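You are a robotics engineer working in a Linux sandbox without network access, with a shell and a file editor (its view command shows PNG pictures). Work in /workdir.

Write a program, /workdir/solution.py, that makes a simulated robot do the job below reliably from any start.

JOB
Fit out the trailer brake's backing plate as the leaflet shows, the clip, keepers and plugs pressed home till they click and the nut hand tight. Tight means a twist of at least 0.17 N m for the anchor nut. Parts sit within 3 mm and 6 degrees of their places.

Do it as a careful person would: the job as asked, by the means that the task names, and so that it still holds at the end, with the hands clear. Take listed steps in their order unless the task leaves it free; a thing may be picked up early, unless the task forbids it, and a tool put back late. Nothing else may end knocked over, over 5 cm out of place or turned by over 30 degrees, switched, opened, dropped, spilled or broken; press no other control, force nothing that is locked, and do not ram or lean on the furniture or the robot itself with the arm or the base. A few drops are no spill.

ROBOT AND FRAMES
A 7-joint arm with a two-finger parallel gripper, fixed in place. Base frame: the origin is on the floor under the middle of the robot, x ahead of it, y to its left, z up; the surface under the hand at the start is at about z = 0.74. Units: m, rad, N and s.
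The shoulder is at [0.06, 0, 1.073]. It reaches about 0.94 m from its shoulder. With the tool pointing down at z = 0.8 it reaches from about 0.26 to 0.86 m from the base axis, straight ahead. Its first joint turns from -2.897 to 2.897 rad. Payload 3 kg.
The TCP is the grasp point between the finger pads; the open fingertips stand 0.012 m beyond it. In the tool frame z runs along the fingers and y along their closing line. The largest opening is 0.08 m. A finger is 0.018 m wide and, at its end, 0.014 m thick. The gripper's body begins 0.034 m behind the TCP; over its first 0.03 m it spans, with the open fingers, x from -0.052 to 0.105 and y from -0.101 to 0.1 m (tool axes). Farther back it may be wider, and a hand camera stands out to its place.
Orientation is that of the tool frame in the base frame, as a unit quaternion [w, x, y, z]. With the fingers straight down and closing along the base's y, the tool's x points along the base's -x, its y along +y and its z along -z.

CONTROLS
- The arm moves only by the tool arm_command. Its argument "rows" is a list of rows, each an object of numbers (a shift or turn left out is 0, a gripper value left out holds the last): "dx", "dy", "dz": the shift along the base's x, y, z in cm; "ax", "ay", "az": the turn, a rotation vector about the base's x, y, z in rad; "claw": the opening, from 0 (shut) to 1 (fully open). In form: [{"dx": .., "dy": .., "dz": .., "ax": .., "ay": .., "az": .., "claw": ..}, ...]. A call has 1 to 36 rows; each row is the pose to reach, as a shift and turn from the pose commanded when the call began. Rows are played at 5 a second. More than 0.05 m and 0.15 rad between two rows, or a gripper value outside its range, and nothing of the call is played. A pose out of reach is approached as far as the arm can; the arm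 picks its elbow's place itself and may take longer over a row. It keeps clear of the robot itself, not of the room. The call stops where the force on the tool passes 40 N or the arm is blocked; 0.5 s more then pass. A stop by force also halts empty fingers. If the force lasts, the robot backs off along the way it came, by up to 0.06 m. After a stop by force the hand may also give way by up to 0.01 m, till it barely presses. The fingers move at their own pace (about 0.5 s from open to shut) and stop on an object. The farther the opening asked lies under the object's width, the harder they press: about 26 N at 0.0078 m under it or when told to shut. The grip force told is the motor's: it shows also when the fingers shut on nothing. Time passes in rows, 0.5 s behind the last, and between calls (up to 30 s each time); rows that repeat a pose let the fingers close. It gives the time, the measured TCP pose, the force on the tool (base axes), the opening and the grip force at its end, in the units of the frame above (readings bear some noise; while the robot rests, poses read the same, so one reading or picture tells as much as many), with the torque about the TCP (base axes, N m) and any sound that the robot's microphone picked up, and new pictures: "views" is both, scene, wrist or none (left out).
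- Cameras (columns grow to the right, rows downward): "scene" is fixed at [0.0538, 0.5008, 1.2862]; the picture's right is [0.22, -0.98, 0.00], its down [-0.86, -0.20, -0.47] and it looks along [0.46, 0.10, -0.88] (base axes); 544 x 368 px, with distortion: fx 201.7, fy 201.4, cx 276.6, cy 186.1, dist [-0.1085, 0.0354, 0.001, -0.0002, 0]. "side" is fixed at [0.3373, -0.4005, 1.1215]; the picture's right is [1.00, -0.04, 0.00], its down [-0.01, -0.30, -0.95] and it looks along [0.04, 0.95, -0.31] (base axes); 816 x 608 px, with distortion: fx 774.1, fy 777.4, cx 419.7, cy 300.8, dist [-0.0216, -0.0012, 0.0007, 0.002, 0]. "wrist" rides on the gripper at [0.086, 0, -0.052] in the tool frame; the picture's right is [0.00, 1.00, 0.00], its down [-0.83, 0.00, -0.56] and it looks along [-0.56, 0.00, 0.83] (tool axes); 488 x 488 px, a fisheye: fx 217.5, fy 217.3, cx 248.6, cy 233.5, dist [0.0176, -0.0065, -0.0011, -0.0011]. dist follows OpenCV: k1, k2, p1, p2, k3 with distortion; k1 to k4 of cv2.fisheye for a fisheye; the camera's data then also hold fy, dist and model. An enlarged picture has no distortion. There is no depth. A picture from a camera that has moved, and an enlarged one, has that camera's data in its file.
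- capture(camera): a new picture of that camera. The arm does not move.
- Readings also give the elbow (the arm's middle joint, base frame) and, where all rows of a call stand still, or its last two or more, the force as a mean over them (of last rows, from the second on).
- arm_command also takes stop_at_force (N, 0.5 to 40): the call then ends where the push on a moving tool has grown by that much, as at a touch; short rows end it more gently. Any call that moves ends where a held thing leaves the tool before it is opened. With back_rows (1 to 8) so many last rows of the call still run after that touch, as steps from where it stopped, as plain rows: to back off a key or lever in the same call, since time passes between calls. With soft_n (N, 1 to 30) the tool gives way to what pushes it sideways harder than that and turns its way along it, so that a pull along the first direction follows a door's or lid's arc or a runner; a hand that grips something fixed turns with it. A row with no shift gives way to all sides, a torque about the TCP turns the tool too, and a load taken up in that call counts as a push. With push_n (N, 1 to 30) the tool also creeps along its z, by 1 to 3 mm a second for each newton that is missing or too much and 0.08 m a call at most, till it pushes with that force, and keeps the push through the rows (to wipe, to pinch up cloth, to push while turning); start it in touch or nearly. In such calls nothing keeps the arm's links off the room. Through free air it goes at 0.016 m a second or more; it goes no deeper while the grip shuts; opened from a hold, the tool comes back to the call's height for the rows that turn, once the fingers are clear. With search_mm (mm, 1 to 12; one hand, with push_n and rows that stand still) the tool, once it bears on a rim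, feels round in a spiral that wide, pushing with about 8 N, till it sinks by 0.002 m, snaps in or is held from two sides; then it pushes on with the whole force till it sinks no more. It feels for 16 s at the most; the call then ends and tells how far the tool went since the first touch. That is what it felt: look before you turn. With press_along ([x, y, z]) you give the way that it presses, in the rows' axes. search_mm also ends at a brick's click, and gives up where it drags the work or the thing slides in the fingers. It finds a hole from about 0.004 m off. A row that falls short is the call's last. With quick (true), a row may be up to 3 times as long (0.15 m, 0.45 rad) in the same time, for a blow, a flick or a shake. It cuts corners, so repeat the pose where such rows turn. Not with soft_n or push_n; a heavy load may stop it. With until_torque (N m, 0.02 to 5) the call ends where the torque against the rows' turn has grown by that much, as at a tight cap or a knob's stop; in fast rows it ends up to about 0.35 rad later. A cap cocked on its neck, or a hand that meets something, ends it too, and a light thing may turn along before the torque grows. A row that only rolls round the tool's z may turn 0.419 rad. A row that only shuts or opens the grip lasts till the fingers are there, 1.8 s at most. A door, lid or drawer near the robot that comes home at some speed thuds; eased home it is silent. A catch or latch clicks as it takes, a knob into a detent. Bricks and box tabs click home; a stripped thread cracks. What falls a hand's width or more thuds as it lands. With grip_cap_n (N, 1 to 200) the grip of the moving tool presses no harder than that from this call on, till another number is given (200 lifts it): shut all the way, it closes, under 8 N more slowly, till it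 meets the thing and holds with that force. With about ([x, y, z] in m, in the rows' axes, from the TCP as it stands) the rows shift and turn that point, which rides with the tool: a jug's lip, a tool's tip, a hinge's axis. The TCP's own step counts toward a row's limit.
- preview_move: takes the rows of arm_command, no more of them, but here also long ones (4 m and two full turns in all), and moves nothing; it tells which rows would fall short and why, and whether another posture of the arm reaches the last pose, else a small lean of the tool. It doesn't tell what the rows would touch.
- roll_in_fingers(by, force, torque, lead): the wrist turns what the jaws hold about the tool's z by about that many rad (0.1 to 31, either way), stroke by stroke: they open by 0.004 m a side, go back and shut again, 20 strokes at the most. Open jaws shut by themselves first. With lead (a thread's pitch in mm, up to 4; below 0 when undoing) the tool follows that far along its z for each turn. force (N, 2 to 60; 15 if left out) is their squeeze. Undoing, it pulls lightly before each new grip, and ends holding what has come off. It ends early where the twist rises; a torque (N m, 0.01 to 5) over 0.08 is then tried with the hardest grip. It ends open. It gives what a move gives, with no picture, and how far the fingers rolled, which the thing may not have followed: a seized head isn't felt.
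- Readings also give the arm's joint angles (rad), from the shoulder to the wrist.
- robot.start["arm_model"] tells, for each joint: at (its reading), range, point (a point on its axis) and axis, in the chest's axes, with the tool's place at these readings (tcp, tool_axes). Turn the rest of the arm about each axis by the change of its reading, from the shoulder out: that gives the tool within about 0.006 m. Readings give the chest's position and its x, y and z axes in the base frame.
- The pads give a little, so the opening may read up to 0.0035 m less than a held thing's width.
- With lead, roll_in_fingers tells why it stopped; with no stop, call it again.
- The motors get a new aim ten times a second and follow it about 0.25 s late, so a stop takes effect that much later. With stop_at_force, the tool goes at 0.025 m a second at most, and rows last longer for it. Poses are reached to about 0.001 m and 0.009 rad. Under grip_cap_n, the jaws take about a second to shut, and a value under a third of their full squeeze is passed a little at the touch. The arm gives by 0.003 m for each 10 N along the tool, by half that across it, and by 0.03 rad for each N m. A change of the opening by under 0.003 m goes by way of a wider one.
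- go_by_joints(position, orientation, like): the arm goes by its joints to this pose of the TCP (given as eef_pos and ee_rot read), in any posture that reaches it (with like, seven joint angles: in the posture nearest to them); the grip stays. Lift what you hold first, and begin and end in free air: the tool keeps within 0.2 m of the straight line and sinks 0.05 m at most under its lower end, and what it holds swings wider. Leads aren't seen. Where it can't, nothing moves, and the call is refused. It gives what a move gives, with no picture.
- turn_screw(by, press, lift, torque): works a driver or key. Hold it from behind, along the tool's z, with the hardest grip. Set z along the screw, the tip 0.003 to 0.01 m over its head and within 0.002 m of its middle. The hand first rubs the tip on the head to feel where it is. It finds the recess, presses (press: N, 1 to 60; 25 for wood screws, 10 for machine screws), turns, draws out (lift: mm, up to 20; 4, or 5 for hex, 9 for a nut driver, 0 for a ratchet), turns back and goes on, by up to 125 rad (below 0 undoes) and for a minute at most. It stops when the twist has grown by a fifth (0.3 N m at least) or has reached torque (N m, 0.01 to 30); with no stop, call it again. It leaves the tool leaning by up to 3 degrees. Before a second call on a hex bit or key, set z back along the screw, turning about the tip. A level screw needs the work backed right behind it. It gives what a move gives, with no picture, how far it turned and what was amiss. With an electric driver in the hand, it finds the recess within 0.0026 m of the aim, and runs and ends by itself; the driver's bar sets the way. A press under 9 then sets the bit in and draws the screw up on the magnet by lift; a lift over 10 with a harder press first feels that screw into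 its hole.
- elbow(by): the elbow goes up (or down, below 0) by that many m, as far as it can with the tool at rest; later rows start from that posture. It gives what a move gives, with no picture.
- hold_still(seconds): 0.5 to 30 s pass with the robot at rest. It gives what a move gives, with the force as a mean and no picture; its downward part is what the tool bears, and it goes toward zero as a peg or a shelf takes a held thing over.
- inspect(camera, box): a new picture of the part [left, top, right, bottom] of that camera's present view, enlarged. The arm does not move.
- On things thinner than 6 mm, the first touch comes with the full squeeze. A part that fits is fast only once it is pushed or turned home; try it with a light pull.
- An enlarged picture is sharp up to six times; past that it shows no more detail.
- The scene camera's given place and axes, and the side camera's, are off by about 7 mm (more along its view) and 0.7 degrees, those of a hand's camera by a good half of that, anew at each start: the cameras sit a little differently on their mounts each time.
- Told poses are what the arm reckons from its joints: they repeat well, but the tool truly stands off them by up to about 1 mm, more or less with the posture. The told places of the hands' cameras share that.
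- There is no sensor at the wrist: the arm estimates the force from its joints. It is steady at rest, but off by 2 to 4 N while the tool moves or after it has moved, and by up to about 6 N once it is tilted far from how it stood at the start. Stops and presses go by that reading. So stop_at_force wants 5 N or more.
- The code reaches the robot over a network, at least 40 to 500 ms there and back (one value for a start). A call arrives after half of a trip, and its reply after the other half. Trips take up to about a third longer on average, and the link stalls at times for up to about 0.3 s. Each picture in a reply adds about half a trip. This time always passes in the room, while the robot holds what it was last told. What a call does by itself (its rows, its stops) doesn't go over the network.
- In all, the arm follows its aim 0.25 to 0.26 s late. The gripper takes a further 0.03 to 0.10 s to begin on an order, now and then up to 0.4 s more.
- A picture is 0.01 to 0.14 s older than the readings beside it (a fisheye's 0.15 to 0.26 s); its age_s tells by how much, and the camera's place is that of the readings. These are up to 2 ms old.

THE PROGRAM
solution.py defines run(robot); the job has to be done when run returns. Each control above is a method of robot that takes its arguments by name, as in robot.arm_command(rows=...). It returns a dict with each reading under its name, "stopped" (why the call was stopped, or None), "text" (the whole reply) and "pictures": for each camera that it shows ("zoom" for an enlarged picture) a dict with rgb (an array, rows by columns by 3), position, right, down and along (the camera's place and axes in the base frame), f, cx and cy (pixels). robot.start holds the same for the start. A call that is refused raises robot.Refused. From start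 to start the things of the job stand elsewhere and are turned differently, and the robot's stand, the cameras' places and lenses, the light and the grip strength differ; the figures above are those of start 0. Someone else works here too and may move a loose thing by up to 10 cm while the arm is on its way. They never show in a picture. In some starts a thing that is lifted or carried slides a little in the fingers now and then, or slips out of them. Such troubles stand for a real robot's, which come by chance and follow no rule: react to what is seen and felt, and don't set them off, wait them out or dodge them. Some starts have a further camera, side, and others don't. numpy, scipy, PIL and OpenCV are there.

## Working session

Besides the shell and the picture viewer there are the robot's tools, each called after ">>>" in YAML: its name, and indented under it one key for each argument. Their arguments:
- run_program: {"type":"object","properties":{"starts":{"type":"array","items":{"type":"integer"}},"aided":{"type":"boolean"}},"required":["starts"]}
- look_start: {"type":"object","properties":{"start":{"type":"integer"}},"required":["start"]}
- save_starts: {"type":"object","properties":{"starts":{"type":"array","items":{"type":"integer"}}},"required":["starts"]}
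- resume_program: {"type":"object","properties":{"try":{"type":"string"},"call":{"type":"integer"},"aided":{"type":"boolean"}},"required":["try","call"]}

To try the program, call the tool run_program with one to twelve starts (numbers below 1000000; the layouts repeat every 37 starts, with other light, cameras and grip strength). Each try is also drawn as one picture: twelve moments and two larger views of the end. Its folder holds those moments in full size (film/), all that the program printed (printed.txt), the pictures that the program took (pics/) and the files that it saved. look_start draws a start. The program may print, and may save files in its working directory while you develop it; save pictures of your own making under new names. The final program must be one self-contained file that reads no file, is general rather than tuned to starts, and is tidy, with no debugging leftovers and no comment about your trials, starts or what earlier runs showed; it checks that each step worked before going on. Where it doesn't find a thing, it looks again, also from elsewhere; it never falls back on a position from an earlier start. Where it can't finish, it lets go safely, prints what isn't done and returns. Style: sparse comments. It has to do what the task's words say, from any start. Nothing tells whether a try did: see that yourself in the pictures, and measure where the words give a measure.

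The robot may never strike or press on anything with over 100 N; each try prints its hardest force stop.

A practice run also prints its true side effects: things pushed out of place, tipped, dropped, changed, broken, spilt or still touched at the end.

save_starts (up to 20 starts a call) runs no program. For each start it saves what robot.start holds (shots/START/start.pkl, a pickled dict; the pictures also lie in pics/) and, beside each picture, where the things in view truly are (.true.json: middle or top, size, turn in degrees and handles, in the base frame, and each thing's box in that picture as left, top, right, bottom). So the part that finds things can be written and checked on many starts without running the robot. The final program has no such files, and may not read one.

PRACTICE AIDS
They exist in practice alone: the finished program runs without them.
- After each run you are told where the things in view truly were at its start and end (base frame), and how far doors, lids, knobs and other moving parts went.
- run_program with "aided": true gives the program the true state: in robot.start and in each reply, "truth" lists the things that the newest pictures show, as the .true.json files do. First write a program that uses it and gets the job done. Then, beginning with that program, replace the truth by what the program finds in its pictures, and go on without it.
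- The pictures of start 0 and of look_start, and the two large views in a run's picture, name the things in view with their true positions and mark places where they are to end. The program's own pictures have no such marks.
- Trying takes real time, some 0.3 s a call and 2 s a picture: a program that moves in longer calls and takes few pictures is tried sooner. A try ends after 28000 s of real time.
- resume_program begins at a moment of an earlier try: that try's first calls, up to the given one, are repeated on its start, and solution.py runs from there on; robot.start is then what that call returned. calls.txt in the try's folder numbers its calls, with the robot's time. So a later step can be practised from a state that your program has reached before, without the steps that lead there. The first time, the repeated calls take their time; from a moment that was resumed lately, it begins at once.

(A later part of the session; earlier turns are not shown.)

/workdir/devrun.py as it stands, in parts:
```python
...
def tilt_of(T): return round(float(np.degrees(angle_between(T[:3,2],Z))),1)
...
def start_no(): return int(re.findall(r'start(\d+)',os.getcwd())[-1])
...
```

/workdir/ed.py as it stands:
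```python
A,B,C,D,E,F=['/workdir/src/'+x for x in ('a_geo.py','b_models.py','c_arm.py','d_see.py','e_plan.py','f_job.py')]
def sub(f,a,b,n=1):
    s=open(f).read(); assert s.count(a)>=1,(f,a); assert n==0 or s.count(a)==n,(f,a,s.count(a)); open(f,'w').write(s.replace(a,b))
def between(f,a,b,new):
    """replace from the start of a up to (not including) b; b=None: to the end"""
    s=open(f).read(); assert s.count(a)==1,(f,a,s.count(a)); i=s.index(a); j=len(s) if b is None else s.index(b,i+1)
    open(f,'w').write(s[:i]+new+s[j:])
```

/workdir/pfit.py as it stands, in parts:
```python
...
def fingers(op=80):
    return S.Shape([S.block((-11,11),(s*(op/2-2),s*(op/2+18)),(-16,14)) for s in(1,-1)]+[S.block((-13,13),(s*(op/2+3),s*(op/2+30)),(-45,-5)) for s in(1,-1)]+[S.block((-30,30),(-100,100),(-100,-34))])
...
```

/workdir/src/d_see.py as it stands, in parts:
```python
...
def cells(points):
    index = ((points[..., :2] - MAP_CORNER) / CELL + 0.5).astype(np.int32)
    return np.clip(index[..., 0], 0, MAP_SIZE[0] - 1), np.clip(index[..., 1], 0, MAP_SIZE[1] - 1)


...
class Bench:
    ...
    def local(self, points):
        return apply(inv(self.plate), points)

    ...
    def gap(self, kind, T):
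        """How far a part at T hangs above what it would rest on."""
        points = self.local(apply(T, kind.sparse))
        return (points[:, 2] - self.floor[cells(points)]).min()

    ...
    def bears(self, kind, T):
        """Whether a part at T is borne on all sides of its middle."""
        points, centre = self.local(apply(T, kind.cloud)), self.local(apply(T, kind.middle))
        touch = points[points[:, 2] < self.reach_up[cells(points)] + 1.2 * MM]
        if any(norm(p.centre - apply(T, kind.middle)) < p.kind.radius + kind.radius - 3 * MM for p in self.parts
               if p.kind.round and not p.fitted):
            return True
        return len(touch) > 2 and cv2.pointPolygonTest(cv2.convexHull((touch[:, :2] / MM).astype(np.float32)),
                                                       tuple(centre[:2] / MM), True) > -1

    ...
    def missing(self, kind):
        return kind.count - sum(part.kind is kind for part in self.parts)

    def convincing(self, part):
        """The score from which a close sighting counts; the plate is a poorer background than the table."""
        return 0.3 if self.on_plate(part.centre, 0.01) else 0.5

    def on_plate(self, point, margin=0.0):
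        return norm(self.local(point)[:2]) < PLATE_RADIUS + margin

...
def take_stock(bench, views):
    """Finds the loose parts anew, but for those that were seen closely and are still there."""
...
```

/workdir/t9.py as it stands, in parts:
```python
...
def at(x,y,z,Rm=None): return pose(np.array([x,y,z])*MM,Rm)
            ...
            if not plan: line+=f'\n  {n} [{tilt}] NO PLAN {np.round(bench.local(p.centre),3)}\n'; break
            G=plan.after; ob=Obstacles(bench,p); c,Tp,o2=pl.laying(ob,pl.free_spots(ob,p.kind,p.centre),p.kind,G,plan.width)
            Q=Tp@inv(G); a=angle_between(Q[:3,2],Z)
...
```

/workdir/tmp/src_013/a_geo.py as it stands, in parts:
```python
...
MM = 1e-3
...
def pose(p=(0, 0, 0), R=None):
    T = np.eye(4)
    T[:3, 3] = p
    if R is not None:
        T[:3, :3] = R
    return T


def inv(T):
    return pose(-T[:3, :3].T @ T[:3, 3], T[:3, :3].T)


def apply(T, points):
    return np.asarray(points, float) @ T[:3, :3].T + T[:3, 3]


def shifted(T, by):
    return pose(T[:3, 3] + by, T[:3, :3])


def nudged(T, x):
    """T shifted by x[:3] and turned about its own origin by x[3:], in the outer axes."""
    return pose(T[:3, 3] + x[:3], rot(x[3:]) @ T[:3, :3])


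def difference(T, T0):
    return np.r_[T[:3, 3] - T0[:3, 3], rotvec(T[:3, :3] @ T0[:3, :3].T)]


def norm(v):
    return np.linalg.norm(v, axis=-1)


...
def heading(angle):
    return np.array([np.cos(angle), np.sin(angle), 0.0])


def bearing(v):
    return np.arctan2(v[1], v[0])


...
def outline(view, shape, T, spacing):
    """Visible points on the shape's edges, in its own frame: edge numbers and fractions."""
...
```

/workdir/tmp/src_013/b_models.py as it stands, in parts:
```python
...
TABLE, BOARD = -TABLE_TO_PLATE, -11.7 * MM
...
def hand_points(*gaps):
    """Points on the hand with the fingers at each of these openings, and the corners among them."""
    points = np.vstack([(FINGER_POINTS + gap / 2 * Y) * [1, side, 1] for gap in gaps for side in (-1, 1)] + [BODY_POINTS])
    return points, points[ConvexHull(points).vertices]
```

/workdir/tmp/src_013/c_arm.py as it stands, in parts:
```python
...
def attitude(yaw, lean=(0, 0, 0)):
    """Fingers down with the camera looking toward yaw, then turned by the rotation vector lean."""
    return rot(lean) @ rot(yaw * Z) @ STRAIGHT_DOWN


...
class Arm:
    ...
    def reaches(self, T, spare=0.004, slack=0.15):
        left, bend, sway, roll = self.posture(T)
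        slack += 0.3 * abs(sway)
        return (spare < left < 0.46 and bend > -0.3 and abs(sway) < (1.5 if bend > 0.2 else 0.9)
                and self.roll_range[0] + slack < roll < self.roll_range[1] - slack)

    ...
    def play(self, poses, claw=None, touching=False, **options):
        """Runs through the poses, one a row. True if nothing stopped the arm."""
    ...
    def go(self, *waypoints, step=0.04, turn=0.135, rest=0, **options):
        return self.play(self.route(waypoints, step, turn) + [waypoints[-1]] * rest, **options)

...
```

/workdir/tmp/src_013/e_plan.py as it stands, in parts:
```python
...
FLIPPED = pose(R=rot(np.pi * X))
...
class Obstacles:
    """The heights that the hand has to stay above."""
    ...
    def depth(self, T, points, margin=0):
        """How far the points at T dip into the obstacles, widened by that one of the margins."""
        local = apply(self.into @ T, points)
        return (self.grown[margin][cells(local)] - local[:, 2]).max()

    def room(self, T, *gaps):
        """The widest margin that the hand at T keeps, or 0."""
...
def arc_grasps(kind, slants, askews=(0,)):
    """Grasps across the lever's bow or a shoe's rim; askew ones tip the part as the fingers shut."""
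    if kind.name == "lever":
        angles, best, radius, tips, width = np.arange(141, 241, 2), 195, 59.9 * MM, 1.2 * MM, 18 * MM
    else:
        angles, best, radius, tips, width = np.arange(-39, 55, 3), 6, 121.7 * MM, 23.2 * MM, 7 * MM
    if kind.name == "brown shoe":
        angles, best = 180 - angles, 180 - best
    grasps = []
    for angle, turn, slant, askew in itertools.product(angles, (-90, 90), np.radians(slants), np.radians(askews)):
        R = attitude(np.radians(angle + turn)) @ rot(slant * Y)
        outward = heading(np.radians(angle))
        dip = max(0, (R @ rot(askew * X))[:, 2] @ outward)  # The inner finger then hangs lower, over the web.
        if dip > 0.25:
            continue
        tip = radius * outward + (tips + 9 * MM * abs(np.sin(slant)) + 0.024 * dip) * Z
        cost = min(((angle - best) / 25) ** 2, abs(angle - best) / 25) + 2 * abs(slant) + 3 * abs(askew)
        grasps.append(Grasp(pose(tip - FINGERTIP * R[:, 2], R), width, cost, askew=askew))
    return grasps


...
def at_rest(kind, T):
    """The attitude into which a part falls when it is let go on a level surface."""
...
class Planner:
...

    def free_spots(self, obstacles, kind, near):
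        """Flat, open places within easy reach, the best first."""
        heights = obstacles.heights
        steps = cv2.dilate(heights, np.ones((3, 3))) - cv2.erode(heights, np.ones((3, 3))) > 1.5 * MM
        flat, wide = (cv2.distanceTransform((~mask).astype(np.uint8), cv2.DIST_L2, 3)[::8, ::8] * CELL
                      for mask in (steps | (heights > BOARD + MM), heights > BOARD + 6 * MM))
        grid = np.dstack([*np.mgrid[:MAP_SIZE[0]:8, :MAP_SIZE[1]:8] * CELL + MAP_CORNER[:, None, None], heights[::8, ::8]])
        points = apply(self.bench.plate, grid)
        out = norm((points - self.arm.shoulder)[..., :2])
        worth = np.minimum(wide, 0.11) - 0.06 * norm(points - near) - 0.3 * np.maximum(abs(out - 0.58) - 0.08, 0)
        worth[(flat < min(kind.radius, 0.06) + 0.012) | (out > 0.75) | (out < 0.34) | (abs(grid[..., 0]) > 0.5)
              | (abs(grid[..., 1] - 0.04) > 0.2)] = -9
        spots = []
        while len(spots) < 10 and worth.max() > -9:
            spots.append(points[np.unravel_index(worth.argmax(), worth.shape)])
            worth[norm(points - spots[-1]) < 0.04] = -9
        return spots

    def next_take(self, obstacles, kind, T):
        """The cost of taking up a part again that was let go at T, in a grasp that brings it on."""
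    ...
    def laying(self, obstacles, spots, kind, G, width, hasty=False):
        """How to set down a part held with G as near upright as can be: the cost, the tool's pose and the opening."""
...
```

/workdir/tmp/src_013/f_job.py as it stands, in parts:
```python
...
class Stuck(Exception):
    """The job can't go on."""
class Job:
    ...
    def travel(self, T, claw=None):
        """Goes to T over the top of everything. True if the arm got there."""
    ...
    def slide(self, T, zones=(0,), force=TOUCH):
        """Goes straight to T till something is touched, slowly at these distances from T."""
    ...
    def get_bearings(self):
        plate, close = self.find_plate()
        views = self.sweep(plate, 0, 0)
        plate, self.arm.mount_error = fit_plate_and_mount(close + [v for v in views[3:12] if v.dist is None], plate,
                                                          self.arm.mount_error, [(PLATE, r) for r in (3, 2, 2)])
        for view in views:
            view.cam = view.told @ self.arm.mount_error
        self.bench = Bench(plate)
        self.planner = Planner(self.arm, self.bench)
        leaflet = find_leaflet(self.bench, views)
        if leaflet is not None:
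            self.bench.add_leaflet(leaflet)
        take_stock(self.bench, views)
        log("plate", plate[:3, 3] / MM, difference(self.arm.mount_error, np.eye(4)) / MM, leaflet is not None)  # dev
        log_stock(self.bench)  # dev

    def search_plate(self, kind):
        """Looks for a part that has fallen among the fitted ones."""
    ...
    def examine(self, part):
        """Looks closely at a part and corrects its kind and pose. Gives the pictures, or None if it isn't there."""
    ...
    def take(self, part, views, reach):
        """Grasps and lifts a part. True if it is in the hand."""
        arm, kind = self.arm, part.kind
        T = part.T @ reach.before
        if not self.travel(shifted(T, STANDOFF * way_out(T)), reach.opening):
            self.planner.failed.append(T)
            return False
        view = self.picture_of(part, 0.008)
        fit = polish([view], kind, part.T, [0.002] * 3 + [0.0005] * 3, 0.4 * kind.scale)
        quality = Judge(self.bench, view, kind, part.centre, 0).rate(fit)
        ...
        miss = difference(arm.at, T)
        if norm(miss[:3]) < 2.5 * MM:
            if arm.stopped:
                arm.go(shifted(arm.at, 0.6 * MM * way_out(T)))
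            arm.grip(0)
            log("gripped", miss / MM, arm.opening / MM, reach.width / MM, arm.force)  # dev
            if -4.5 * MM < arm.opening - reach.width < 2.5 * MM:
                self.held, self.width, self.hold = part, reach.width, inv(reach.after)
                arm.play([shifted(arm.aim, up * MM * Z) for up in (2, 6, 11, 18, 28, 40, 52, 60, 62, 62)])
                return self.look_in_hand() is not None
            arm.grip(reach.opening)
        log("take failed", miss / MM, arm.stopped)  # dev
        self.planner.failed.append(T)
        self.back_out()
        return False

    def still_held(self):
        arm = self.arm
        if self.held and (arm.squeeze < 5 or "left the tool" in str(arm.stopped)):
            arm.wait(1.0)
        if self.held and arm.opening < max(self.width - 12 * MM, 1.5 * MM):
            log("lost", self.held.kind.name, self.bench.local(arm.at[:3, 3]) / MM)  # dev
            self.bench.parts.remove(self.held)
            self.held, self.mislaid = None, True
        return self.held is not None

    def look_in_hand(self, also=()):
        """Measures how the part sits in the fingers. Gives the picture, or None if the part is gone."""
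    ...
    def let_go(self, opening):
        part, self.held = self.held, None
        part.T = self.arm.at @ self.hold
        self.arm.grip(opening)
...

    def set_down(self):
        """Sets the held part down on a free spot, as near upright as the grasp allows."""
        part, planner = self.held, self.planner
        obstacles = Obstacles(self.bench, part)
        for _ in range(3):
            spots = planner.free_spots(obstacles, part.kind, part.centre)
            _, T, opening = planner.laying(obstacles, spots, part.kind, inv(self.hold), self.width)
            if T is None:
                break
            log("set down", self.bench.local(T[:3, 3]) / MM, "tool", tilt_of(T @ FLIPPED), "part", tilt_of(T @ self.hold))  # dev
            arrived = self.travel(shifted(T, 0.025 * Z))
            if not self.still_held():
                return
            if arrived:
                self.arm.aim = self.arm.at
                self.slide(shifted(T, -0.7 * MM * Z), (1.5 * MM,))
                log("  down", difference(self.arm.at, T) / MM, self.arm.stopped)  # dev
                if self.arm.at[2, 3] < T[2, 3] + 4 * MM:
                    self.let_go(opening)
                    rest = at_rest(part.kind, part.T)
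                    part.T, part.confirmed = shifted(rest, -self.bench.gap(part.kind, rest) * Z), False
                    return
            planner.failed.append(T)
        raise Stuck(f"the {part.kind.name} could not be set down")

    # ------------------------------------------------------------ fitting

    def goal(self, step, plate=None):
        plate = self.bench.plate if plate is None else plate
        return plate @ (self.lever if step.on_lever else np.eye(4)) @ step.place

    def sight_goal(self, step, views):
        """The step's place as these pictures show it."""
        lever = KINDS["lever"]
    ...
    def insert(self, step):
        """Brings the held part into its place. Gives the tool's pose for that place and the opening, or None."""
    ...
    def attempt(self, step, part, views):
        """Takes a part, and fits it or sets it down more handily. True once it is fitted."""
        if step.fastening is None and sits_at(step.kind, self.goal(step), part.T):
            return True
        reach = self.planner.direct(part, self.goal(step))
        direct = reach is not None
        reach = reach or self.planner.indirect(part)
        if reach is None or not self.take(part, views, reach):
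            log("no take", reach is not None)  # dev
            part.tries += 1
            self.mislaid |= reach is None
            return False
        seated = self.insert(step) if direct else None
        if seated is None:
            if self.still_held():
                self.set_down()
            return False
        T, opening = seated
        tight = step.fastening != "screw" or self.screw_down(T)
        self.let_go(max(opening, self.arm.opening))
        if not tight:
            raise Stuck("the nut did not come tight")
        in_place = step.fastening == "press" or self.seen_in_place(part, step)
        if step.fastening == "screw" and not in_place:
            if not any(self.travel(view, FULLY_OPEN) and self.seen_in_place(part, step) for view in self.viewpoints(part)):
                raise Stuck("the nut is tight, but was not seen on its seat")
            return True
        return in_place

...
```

View /workdir/tmp/s.png

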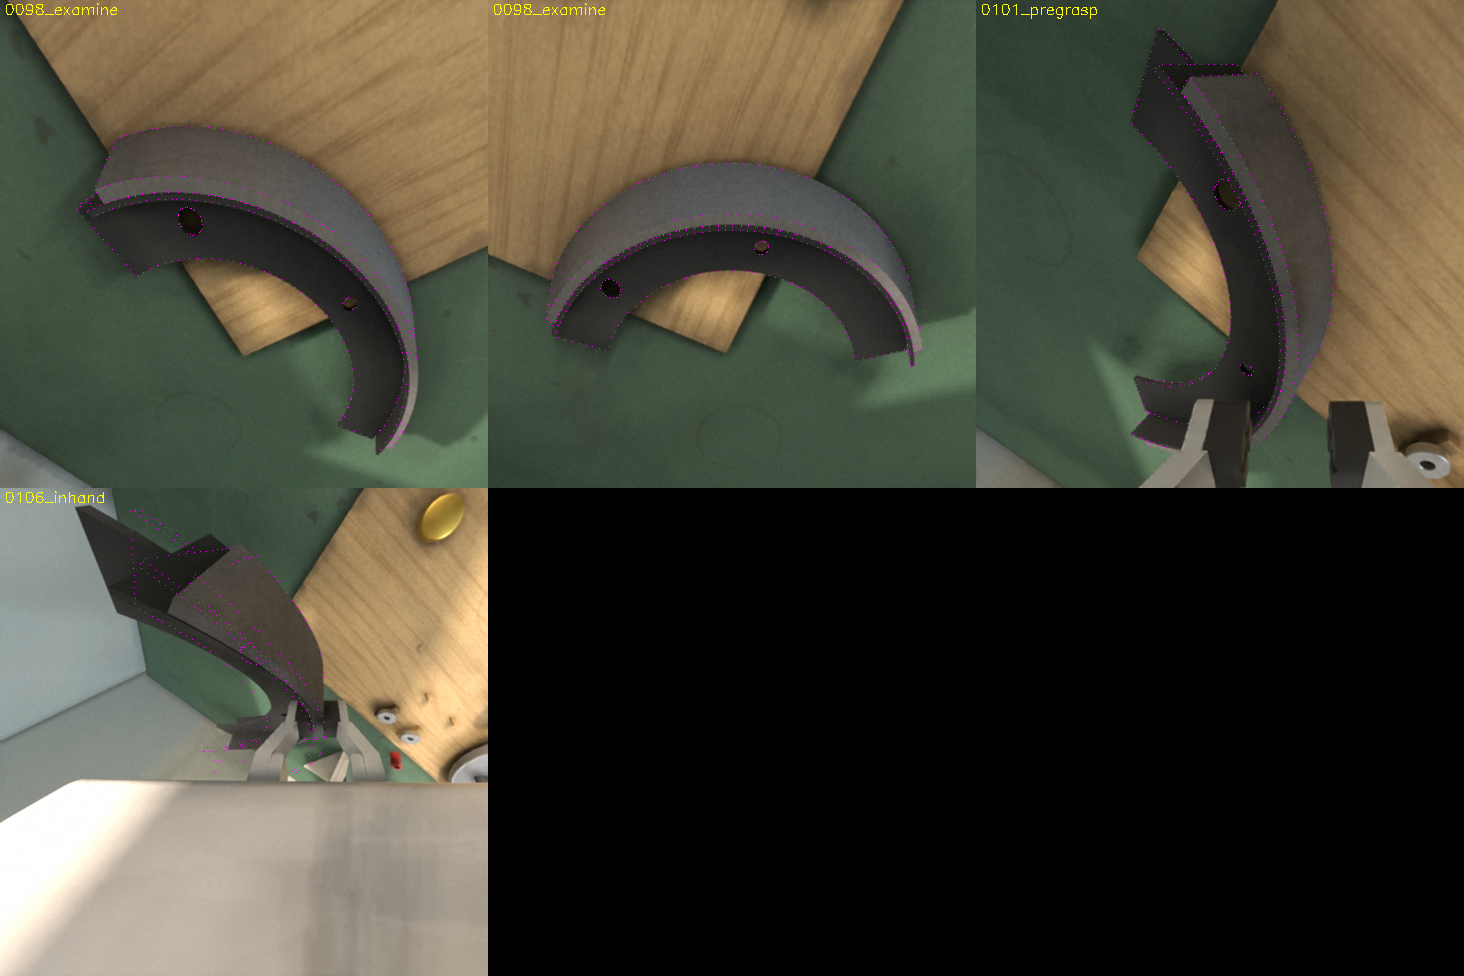

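```bash
cd /workdir; cat > /tmp/e1.py <<'E'
from ed import *
sub(E,'''        angles, best, radius, tips, width = np.arange(141, 241, 2), 195, 59.9 * MM, 1.2 * MM, 18 * MM
    else:
        angles, best, radius, tips, width = np.arange(-39, 55, 3), 6, 121.7 * MM, 23.2 * MM, 7 * MM
''','''        angles, best, leeway, radius, tips, width = np.arange(141, 241, 2), 195, 25, 59.9 * MM, 1.2 * MM, 18 * MM
    else:
        angles, best, leeway, radius, tips, width = np.arange(-39, 55, 3), 6, 11, 121.7 * MM, 23.2 * MM, 7 * MM
''')
sub(E,'''        cost = min(((angle - best) / 25) ** 2, abs(angle - best) / 25) + 2 * abs(slant) + 3 * abs(askew)
''','''        off_centre = abs(angle - best) / leeway
        cost = min(off_centre ** 2, off_centre) + 2 * abs(slant) + 3 * abs(askew)
''')
sub(E,'''    def free_spots(self''','''    def drawing(self, part, reach):
        """Where a far shoe or lever can be drawn to, low over the table: the tool's pose and the lift on the way."""
        kind, obstacles, start = part.kind, Obstacles(self.bench, part), part.T @ reach.before
        body = np.vstack([apply(inv(G), kind.sparse) for G in (reach.before, reach.after)] + [hand_points(reach.width)[0]])
        toward, options = bearing(self.arm.shoulder - part.centre), []
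        for far, way, turn in itertools.product(np.arange(0.03, 0.2, 0.015), np.arange(-1.5, 1.6, 0.25), (0, -0.35, 0.35)):
            step = np.r_[far * heading(toward + way), turn * Z]
            there = nudged(start, step) @ inv(reach.before)
            under = obstacles.grown[3][cells(self.bench.local(apply(there, kind.sparse)))]
            if TABLE - MM < under.min() and under.max() < BOARD + MM:
                there = shifted(there, obstacles.depth(there, kind.sparse) * Z)
                lift = 4 * MM + max(obstacles.depth(nudged(start, t * step), body, 2) for t in np.linspace(0, 1, 12))
                out = norm((there @ reach.before)[:2, 3] - self.arm.shoulder[:2])
                options.append((10 * max(out - 0.72, 0) + 2 * far + 0.5 * abs(turn) + 15 * lift, there, lift))
        best = np.inf, None
        for cost, there, lift in sorted(options, key=lambda option: option[0])[:30]:
            T = there @ reach.before
            if cost < best[0] and lift < 0.04 and self.arm.reaches(T) and obstacles.room(T, reach.opening):
                best = min(best, (cost + self.next_take(obstacles, kind, there), (T, lift)), key=lambda option: option[0])
        return best[1]

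    def free_spots(self''')
sub(F,'''        """Grasps and lifts a part. True if it is in the hand."""''','''        """Grasps a part. True if it is between the fingers."""''')
sub(F,'''                arm.play([shifted(arm.aim, up * MM * Z) for up in (2, 6, 11, 18, 28, 40, 52, 60, 62, 62)])
                return self.look_in_hand() is not None
''','''                return True
''')
sub(F,'''    def still_held(self):''','''    def lift(self):
        self.arm.play([shifted(self.arm.aim, up * MM * Z) for up in (2, 6, 11, 18, 28, 40, 52, 60, 62, 62)])
        return self.look_in_hand() is not None

    def still_held(self):''')
between(F,'''    def set_down(self):''','''    # ------------------------------------------------------------ fitting''','''    def leave(self, opening):
        """Lets the held part go on the table."""
        part = self.let_go(opening)
        rest = at_rest(part.kind, part.T)
        part.T, part.confirmed = shifted(rest, -self.bench.gap(part.kind, rest) * Z), False

    def draw(self, reach, T, lift):
        """Draws the grasped part along to T, so low that it can't fall."""
        arm, level = self.arm, self.arm.at[2, 3]
        arm.go(shifted(arm.aim, lift * Z), step=0.004)
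        arm.aim = arm.at
        arrived = self.slide(shifted(T, (level + lift - T[2, 3]) * Z), (), 15)
        self.slide(shifted(arm.aim, ((T[2, 3] if arrived else level) - arm.aim[2, 3]) * Z), force=10)
        log("drawn", lift / MM, difference(arm.at, T) / MM, arm.stopped, arm.opening / MM)  # dev
        if self.still_held():
            self.hold = inv(reach.before)
            self.leave(reach.opening)

    def set_down(self):
        """Sets the held part down on a free spot, as near upright as the grasp allows."""
        arm, part, planner = self.arm, self.held, self.planner
        obstacles = Obstacles(self.bench, part)
        for allowed in (4 * MM, 8 * MM, 15 * MM, 30 * MM):
            spots = planner.free_spots(obstacles, part.kind, part.centre)
            _, T, opening = planner.laying(obstacles, spots, part.kind, inv(self.hold), self.width)
            if T is None and spots:
                T, opening = pose(spots[0], attitude(bearing(spots[0] - arm.shoulder))), self.width + 8 * MM
                T = shifted(T, (obstacles.depth(T, self.outline()) + 0.5 * MM) * Z)
            if T is None:
                break
            log("set down", self.bench.local(T[:3, 3]) / MM, "tool", tilt_of(T @ FLIPPED), "part", tilt_of(T @ self.hold))  # dev
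            arrived = self.travel(shifted(T, 0.025 * Z))
            if not self.still_held():
                return
            if arrived:
                arm.aim = arm.at
                self.slide(shifted(T, -0.7 * MM * Z), (1.5 * MM,))
                log("  down", difference(arm.at, T) / MM, arm.stopped)  # dev
                if arm.at[2, 3] < T[2, 3] + allowed:
                    self.leave(opening)
                    return
            planner.failed.append(T)
        raise Stuck(f"the {part.kind.name} could not be set down")

''')
sub(F,'''        seated = self.insert(step) if direct else None
        if seated is None:''','''        drawable = not (direct or part.kind.round or self.bench.on_plate(part.centre, 0.05))
        if drawable and way:
            self.draw(reach, *way)
            return False
        seated = self.insert(step) if self.lift() and direct else None
        if seated is None:''')
sub(F,'''        drawable = not (direct or part.kind.round or self.bench.on_plate(part.centre, 0.05))
        if drawable and way:''','''        if way:''')
sub(F,'''        if reach is None or not self.take(part, views, reach):''','''        drawable = reach and not (direct or part.kind.round or self.bench.on_plate(part.centre, 0.05))
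        way = drawable and self.planner.drawing(part, reach)
        if reach is None or not self.take(part, views, reach):''')
sub('/workdir/t9.py','''            G=plan.after; ob=''','''            way=not p.kind.round and pl.drawing(p,plan)
            if way:
                Q=at_rest(p.kind,way[0]@inv(plan.before)); line+=f"<{n} DRAW a{np.degrees(bearing(plan.before[:3,3]))%360:.0f} {deg(way[0])} {np.round(bench.local(p.centre),3)[:2]}->{np.round(bench.local(apply(Q,p.kind.middle)),3)[:2]} lift {way[1]*1e3:.0f} {time.time()-t:.0f}s> "; p.T=shifted(Q,-bench.gap(p.kind,Q)*Z); continue
            G=plan.after; ob=''')
E
PYTHONPATH=. python3 /tmp/e1.py; export OMP_NUM_THREADS=1; (python3 t9.py 13 18 23 24 10 > /tmp/a.txt & python3 t9.py 0 1 3 4 7 8 >/tmp/b.txt; wait); cat /tmp/a.txt /tmp/b.txt | cut -c1-900
```

```text
== 13 lever[1] t1/0 a195 c0.7; <grey shoe DRAW a10 22 [0.345 0.139]->[ 0.427 -0.038] lift 9 2s> plug[0] t0/0 z12 c0.6; <seat[0] RE 20/16 ->4 [-0.29 -0.05] c0.5 3s> <seat[0] RE 5/4 ->1 [-0.29 -0.05] c0.1 2s> red spring[0] t16/16 z6 c0.3; 
== 18 lever[1] t1/0 a195 c0.7; plug[0] t0/0 z12 c0.6; seat[0] t0/0 z11 c0.6; <keeper[0] RE 45/44 ->1 [-0.33  0.11] c0.3 1s> <nut[0] RE 0/1 ->1 [-0.32 -0.03] c0.0 1s> 
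== 23 lever[1] t1/0 a197 c0.7; grey shoe[1] t12/12 a14 c0.3; plug[0] t0/0 z12 c0.6; <adjuster[91] RE 24/19 ->91 [ 0.32 -0.  ] c0.1 3s> <seat[0] RE 5/4 ->1 [-0.29 -0.05] c0.2 3s> seat[0] t0/0 z11 c0.6; seat[0] t0/0 z11 c0.6; <nut[0] RE 30/29 ->1 [ 0.43 -0.16] c0.2 1s> 
== 24 lever[1] t1/0 a195 c0.7; <clip[35] RE 10/44 ->1 [-0.46 -0.03] c0.7 2s> <grey shoe DRAW a359 20 [0.361 0.063]->[ 0.266 -0.011] lift 15 2s> plug[0] t8/8 z12 c0.3; <red spring[0] RE 30/31 ->1 [ 0.32 -0.  ] c0.2 3s> 
== 10 lever[2] t2/0 a195 c0.7; <grey shoe DRAW a359 20 [0.355 0.061]->[ 0.282 -0.016] lift 17 2s> seat[0] t0/0 z11 c0.6; red spring[0] t16/16 z6 c0.3; <keeper[180] RE 55/35 ->90 [-0.29 -0.1 ] c2.4 1s> <keeper[90] RE 50/34 ->6 [-0.36 -0.08] c0.9 1s> <nut[26] RE 11/20 ->0 [-0.29 -0.1 ] c0.1 1s> 
== 0 lever[1] t1/0 a195 c0.7; <clip[180] RE 60/31 ->89 [-0.28 -0.11] c2.5 2s> <clip[90] RE 50/37 ->3 [-0.31 -0.13] c0.5 1s> <plug[90] RE 5/5 ->90 [0.33 0.12] c2.3 2s> <plug[90] RE 50/37 ->3 [0.33 0.12] c0.3 1s> <plug[90] RE 0/1 ->89 [ 0.48 -0.04] c2.3 2s> <plug[90] RE 50/37 ->3 [ 0.3 -0. ] c0.5 1s> <nut[28] RE 2/29 ->1 [ 0.43 -0.11] c0.2 1s> 
== 1 lever[1] t1/0 a195 c0.7; grey shoe[1] t12/12 a13 c0.3; plug[0] t0/0 z12 c0.6; <seat[0] RE 20/16 ->4 [-0.29 -0.05] c0.5 3s> <seat[0] RE 5/4 ->1 [-0.29 -0.05] c0.1 2s> <keeper[180] RE 0/1 ->179 [ 0.43 -0.16] c6.5 9s> <keeper[180] RE 55/35 ->90 [-0.26 -0.14] c2.5 2s> <keeper[90] RE 50/34 ->6 [-0.34 -0.15] c1.0 1s> 
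== 3 lever[1] t1/0 a195 c0.7; brown shoe[3] t10/12 a170 c0.3; <plug[180] RE 40/47 ->93 [ 0.33 -0.01] c2.8 1s> <plug[90] RE 50/37 ->3 [ 0.33 -0.01] c0.3 1s> seat[0] t0/0 z11 c0.6; seat[0] t0/0 z11 c0.6; 
== 4 lever[1] t1/0 a195 c0.7; green spring[29] t14/16 z9 c0.1; <plug[90] RE 5/5 ->90 [-0.34  0.  ] c2.2 2s> <plug[90] RE 50/37 ->3 [-0.34  0.  ] c0.5 1s> seat[0] t0/0 z11 c0.6; seat[0] t0/0 z11 c0.6; <keeper[0] RE 30/29 ->1 [0.3 0. ] c0.1 1s> 
== 7 lever[1] t1/0 a195 c0.7; brown shoe[2] t11/12 a166 c0.3; <plug[90] RE 0/1 ->91 [ 0.3 -0. ] c2.3 2s> <plug[90] RE 50/37 ->3 [ 0.3 -0. ] c0.6 1s> <plug[180] RE 50/34 ->96 [-0.26 -0.15] c2.7 2s> <plug[90] RE 50/37 ->3 [-0.34 -0.15] c0.6 1s> 
== 8 lever[1] t1/0 a197 c0.7; <clip[35] RE 0/35 ->0 [-0.27 -0.12] c0.2 2s> plug[0] t0/0 z12 c0.6; <red spring[90] RE 25/53 ->168 [-0.36 -0.03] c1.3 2s> <keeper[142] RE 34/19 ->91 [ 0.43 -0.16] c2.3 2s> <keeper[90] RE 30/50 ->10 [ 0.43 -0.16] c1.3 1s> 
```

```bash
cd /workdir; cat > /tmp/e1.py <<'E'
from ed import *
sub(F,'''        take_stock(self.bench, views)
        if self.bench.missing(kind):
''','''        take_stock(self.bench, views)
        for part in [p for p in self.bench.parts if p.kind is kind and not p.confirmed and p.quality < 0.65]:
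            self.examine(part)
        if self.bench.missing(kind):
''')
sub(D,'''        return 0.3 if self.on_plate(part.centre, 0.01) else 0.5''','''        return 0.5 if not self.on_plate(part.centre, 0.01) else 0.3 if part.kind.round else 0.42''')
E
PYTHONPATH=. python3 /tmp/e1.py; grep -h -A1 "on plate" runs/013_start*/log.txt | grep -E "examine (lever|grey|brown)" | cut -c1-120; cat > solution.py <<'E'
import sys; sys.path.insert(0,'/workdir')
import devrun
from devrun import *
def run(robot):
    n=start_no()
    play(robot,last=17 if n in (13,19,2,5) else 16)
E
```

```text
 140   284 examine grey shoe [('grey shoe', (0.22))] moved [-8.2 30.3 12.3] tilt 36.80 gap -15.12
 144   293 examine grey shoe [('grey shoe', (0.15))] moved [-24.2 10.2 38.8] tilt 34.80 gap -13.98
 148   304 examine grey shoe [('grey shoe', (0.21))] moved [18.6 -11.1 21.5] tilt 33.00 gap 19.80
 152   315 examine grey shoe [('grey shoe', (0.15))] moved [-12.7 -7.8 19.9] tilt 33.60 gap 4.23
 184   401 examine grey shoe [('grey shoe', (0.05))] moved [-4.8 -30.7 28.2] tilt 38.60 gap -20.39
 188   412 examine grey shoe [('grey shoe', (0.19))] moved [-1.5 10.4 33.0] tilt 35.40 gap 27.57
 192   420 examine grey shoe [('grey shoe', (0.22))] moved [-12.7 -21.2 -2.1] tilt 34.60 gap -7.86
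 196   432 examine grey shoe [('grey shoe', (0.37))] moved [-17.5 -8.5 -28.0] tilt 16.10 gap -29.25
 257   601 examine grey shoe [('grey shoe', (0.22))] moved [-2.7 23.0 23.4] tilt 42.10 gap -15.37
 261   609 examine grey shoe [('grey shoe', (0.25))] moved [-33.4 -14.7 13.5] tilt 37.70 gap -29.67
 265   622 examine grey shoe [('grey shoe', (0.22))] moved [-27.4 8.8 59.4] tilt 34.00 gap -2.69
 270   634 examine grey shoe [('grey shoe', (0.22))] moved [-6.2 -21.3 42.4] tilt 32.80 gap 12.20
 301   711 examine grey shoe [('grey shoe', (0.24))] moved [-1.9 -40.0 -9.4] tilt 39.70 gap -31.83
 305   722 examine grey shoe [('grey shoe', (0.2))] moved [32.4 33.0 -20.0] tilt 31.40 gap -10.90
 309   732 examine grey shoe [('grey shoe', (0.22))] moved [-0.6 27.3 56.7] tilt 38.50 gap -6.69
 313   742 examine grey shoe [('grey shoe', (0.36))] moved [-23.8 5.5 -24.2] tilt 30.20 gap -31.00
  78   141 examine lever [('lever', (0.67))] moved [3.1 -1.3 4.4] tilt 5.20 gap 1.54
```

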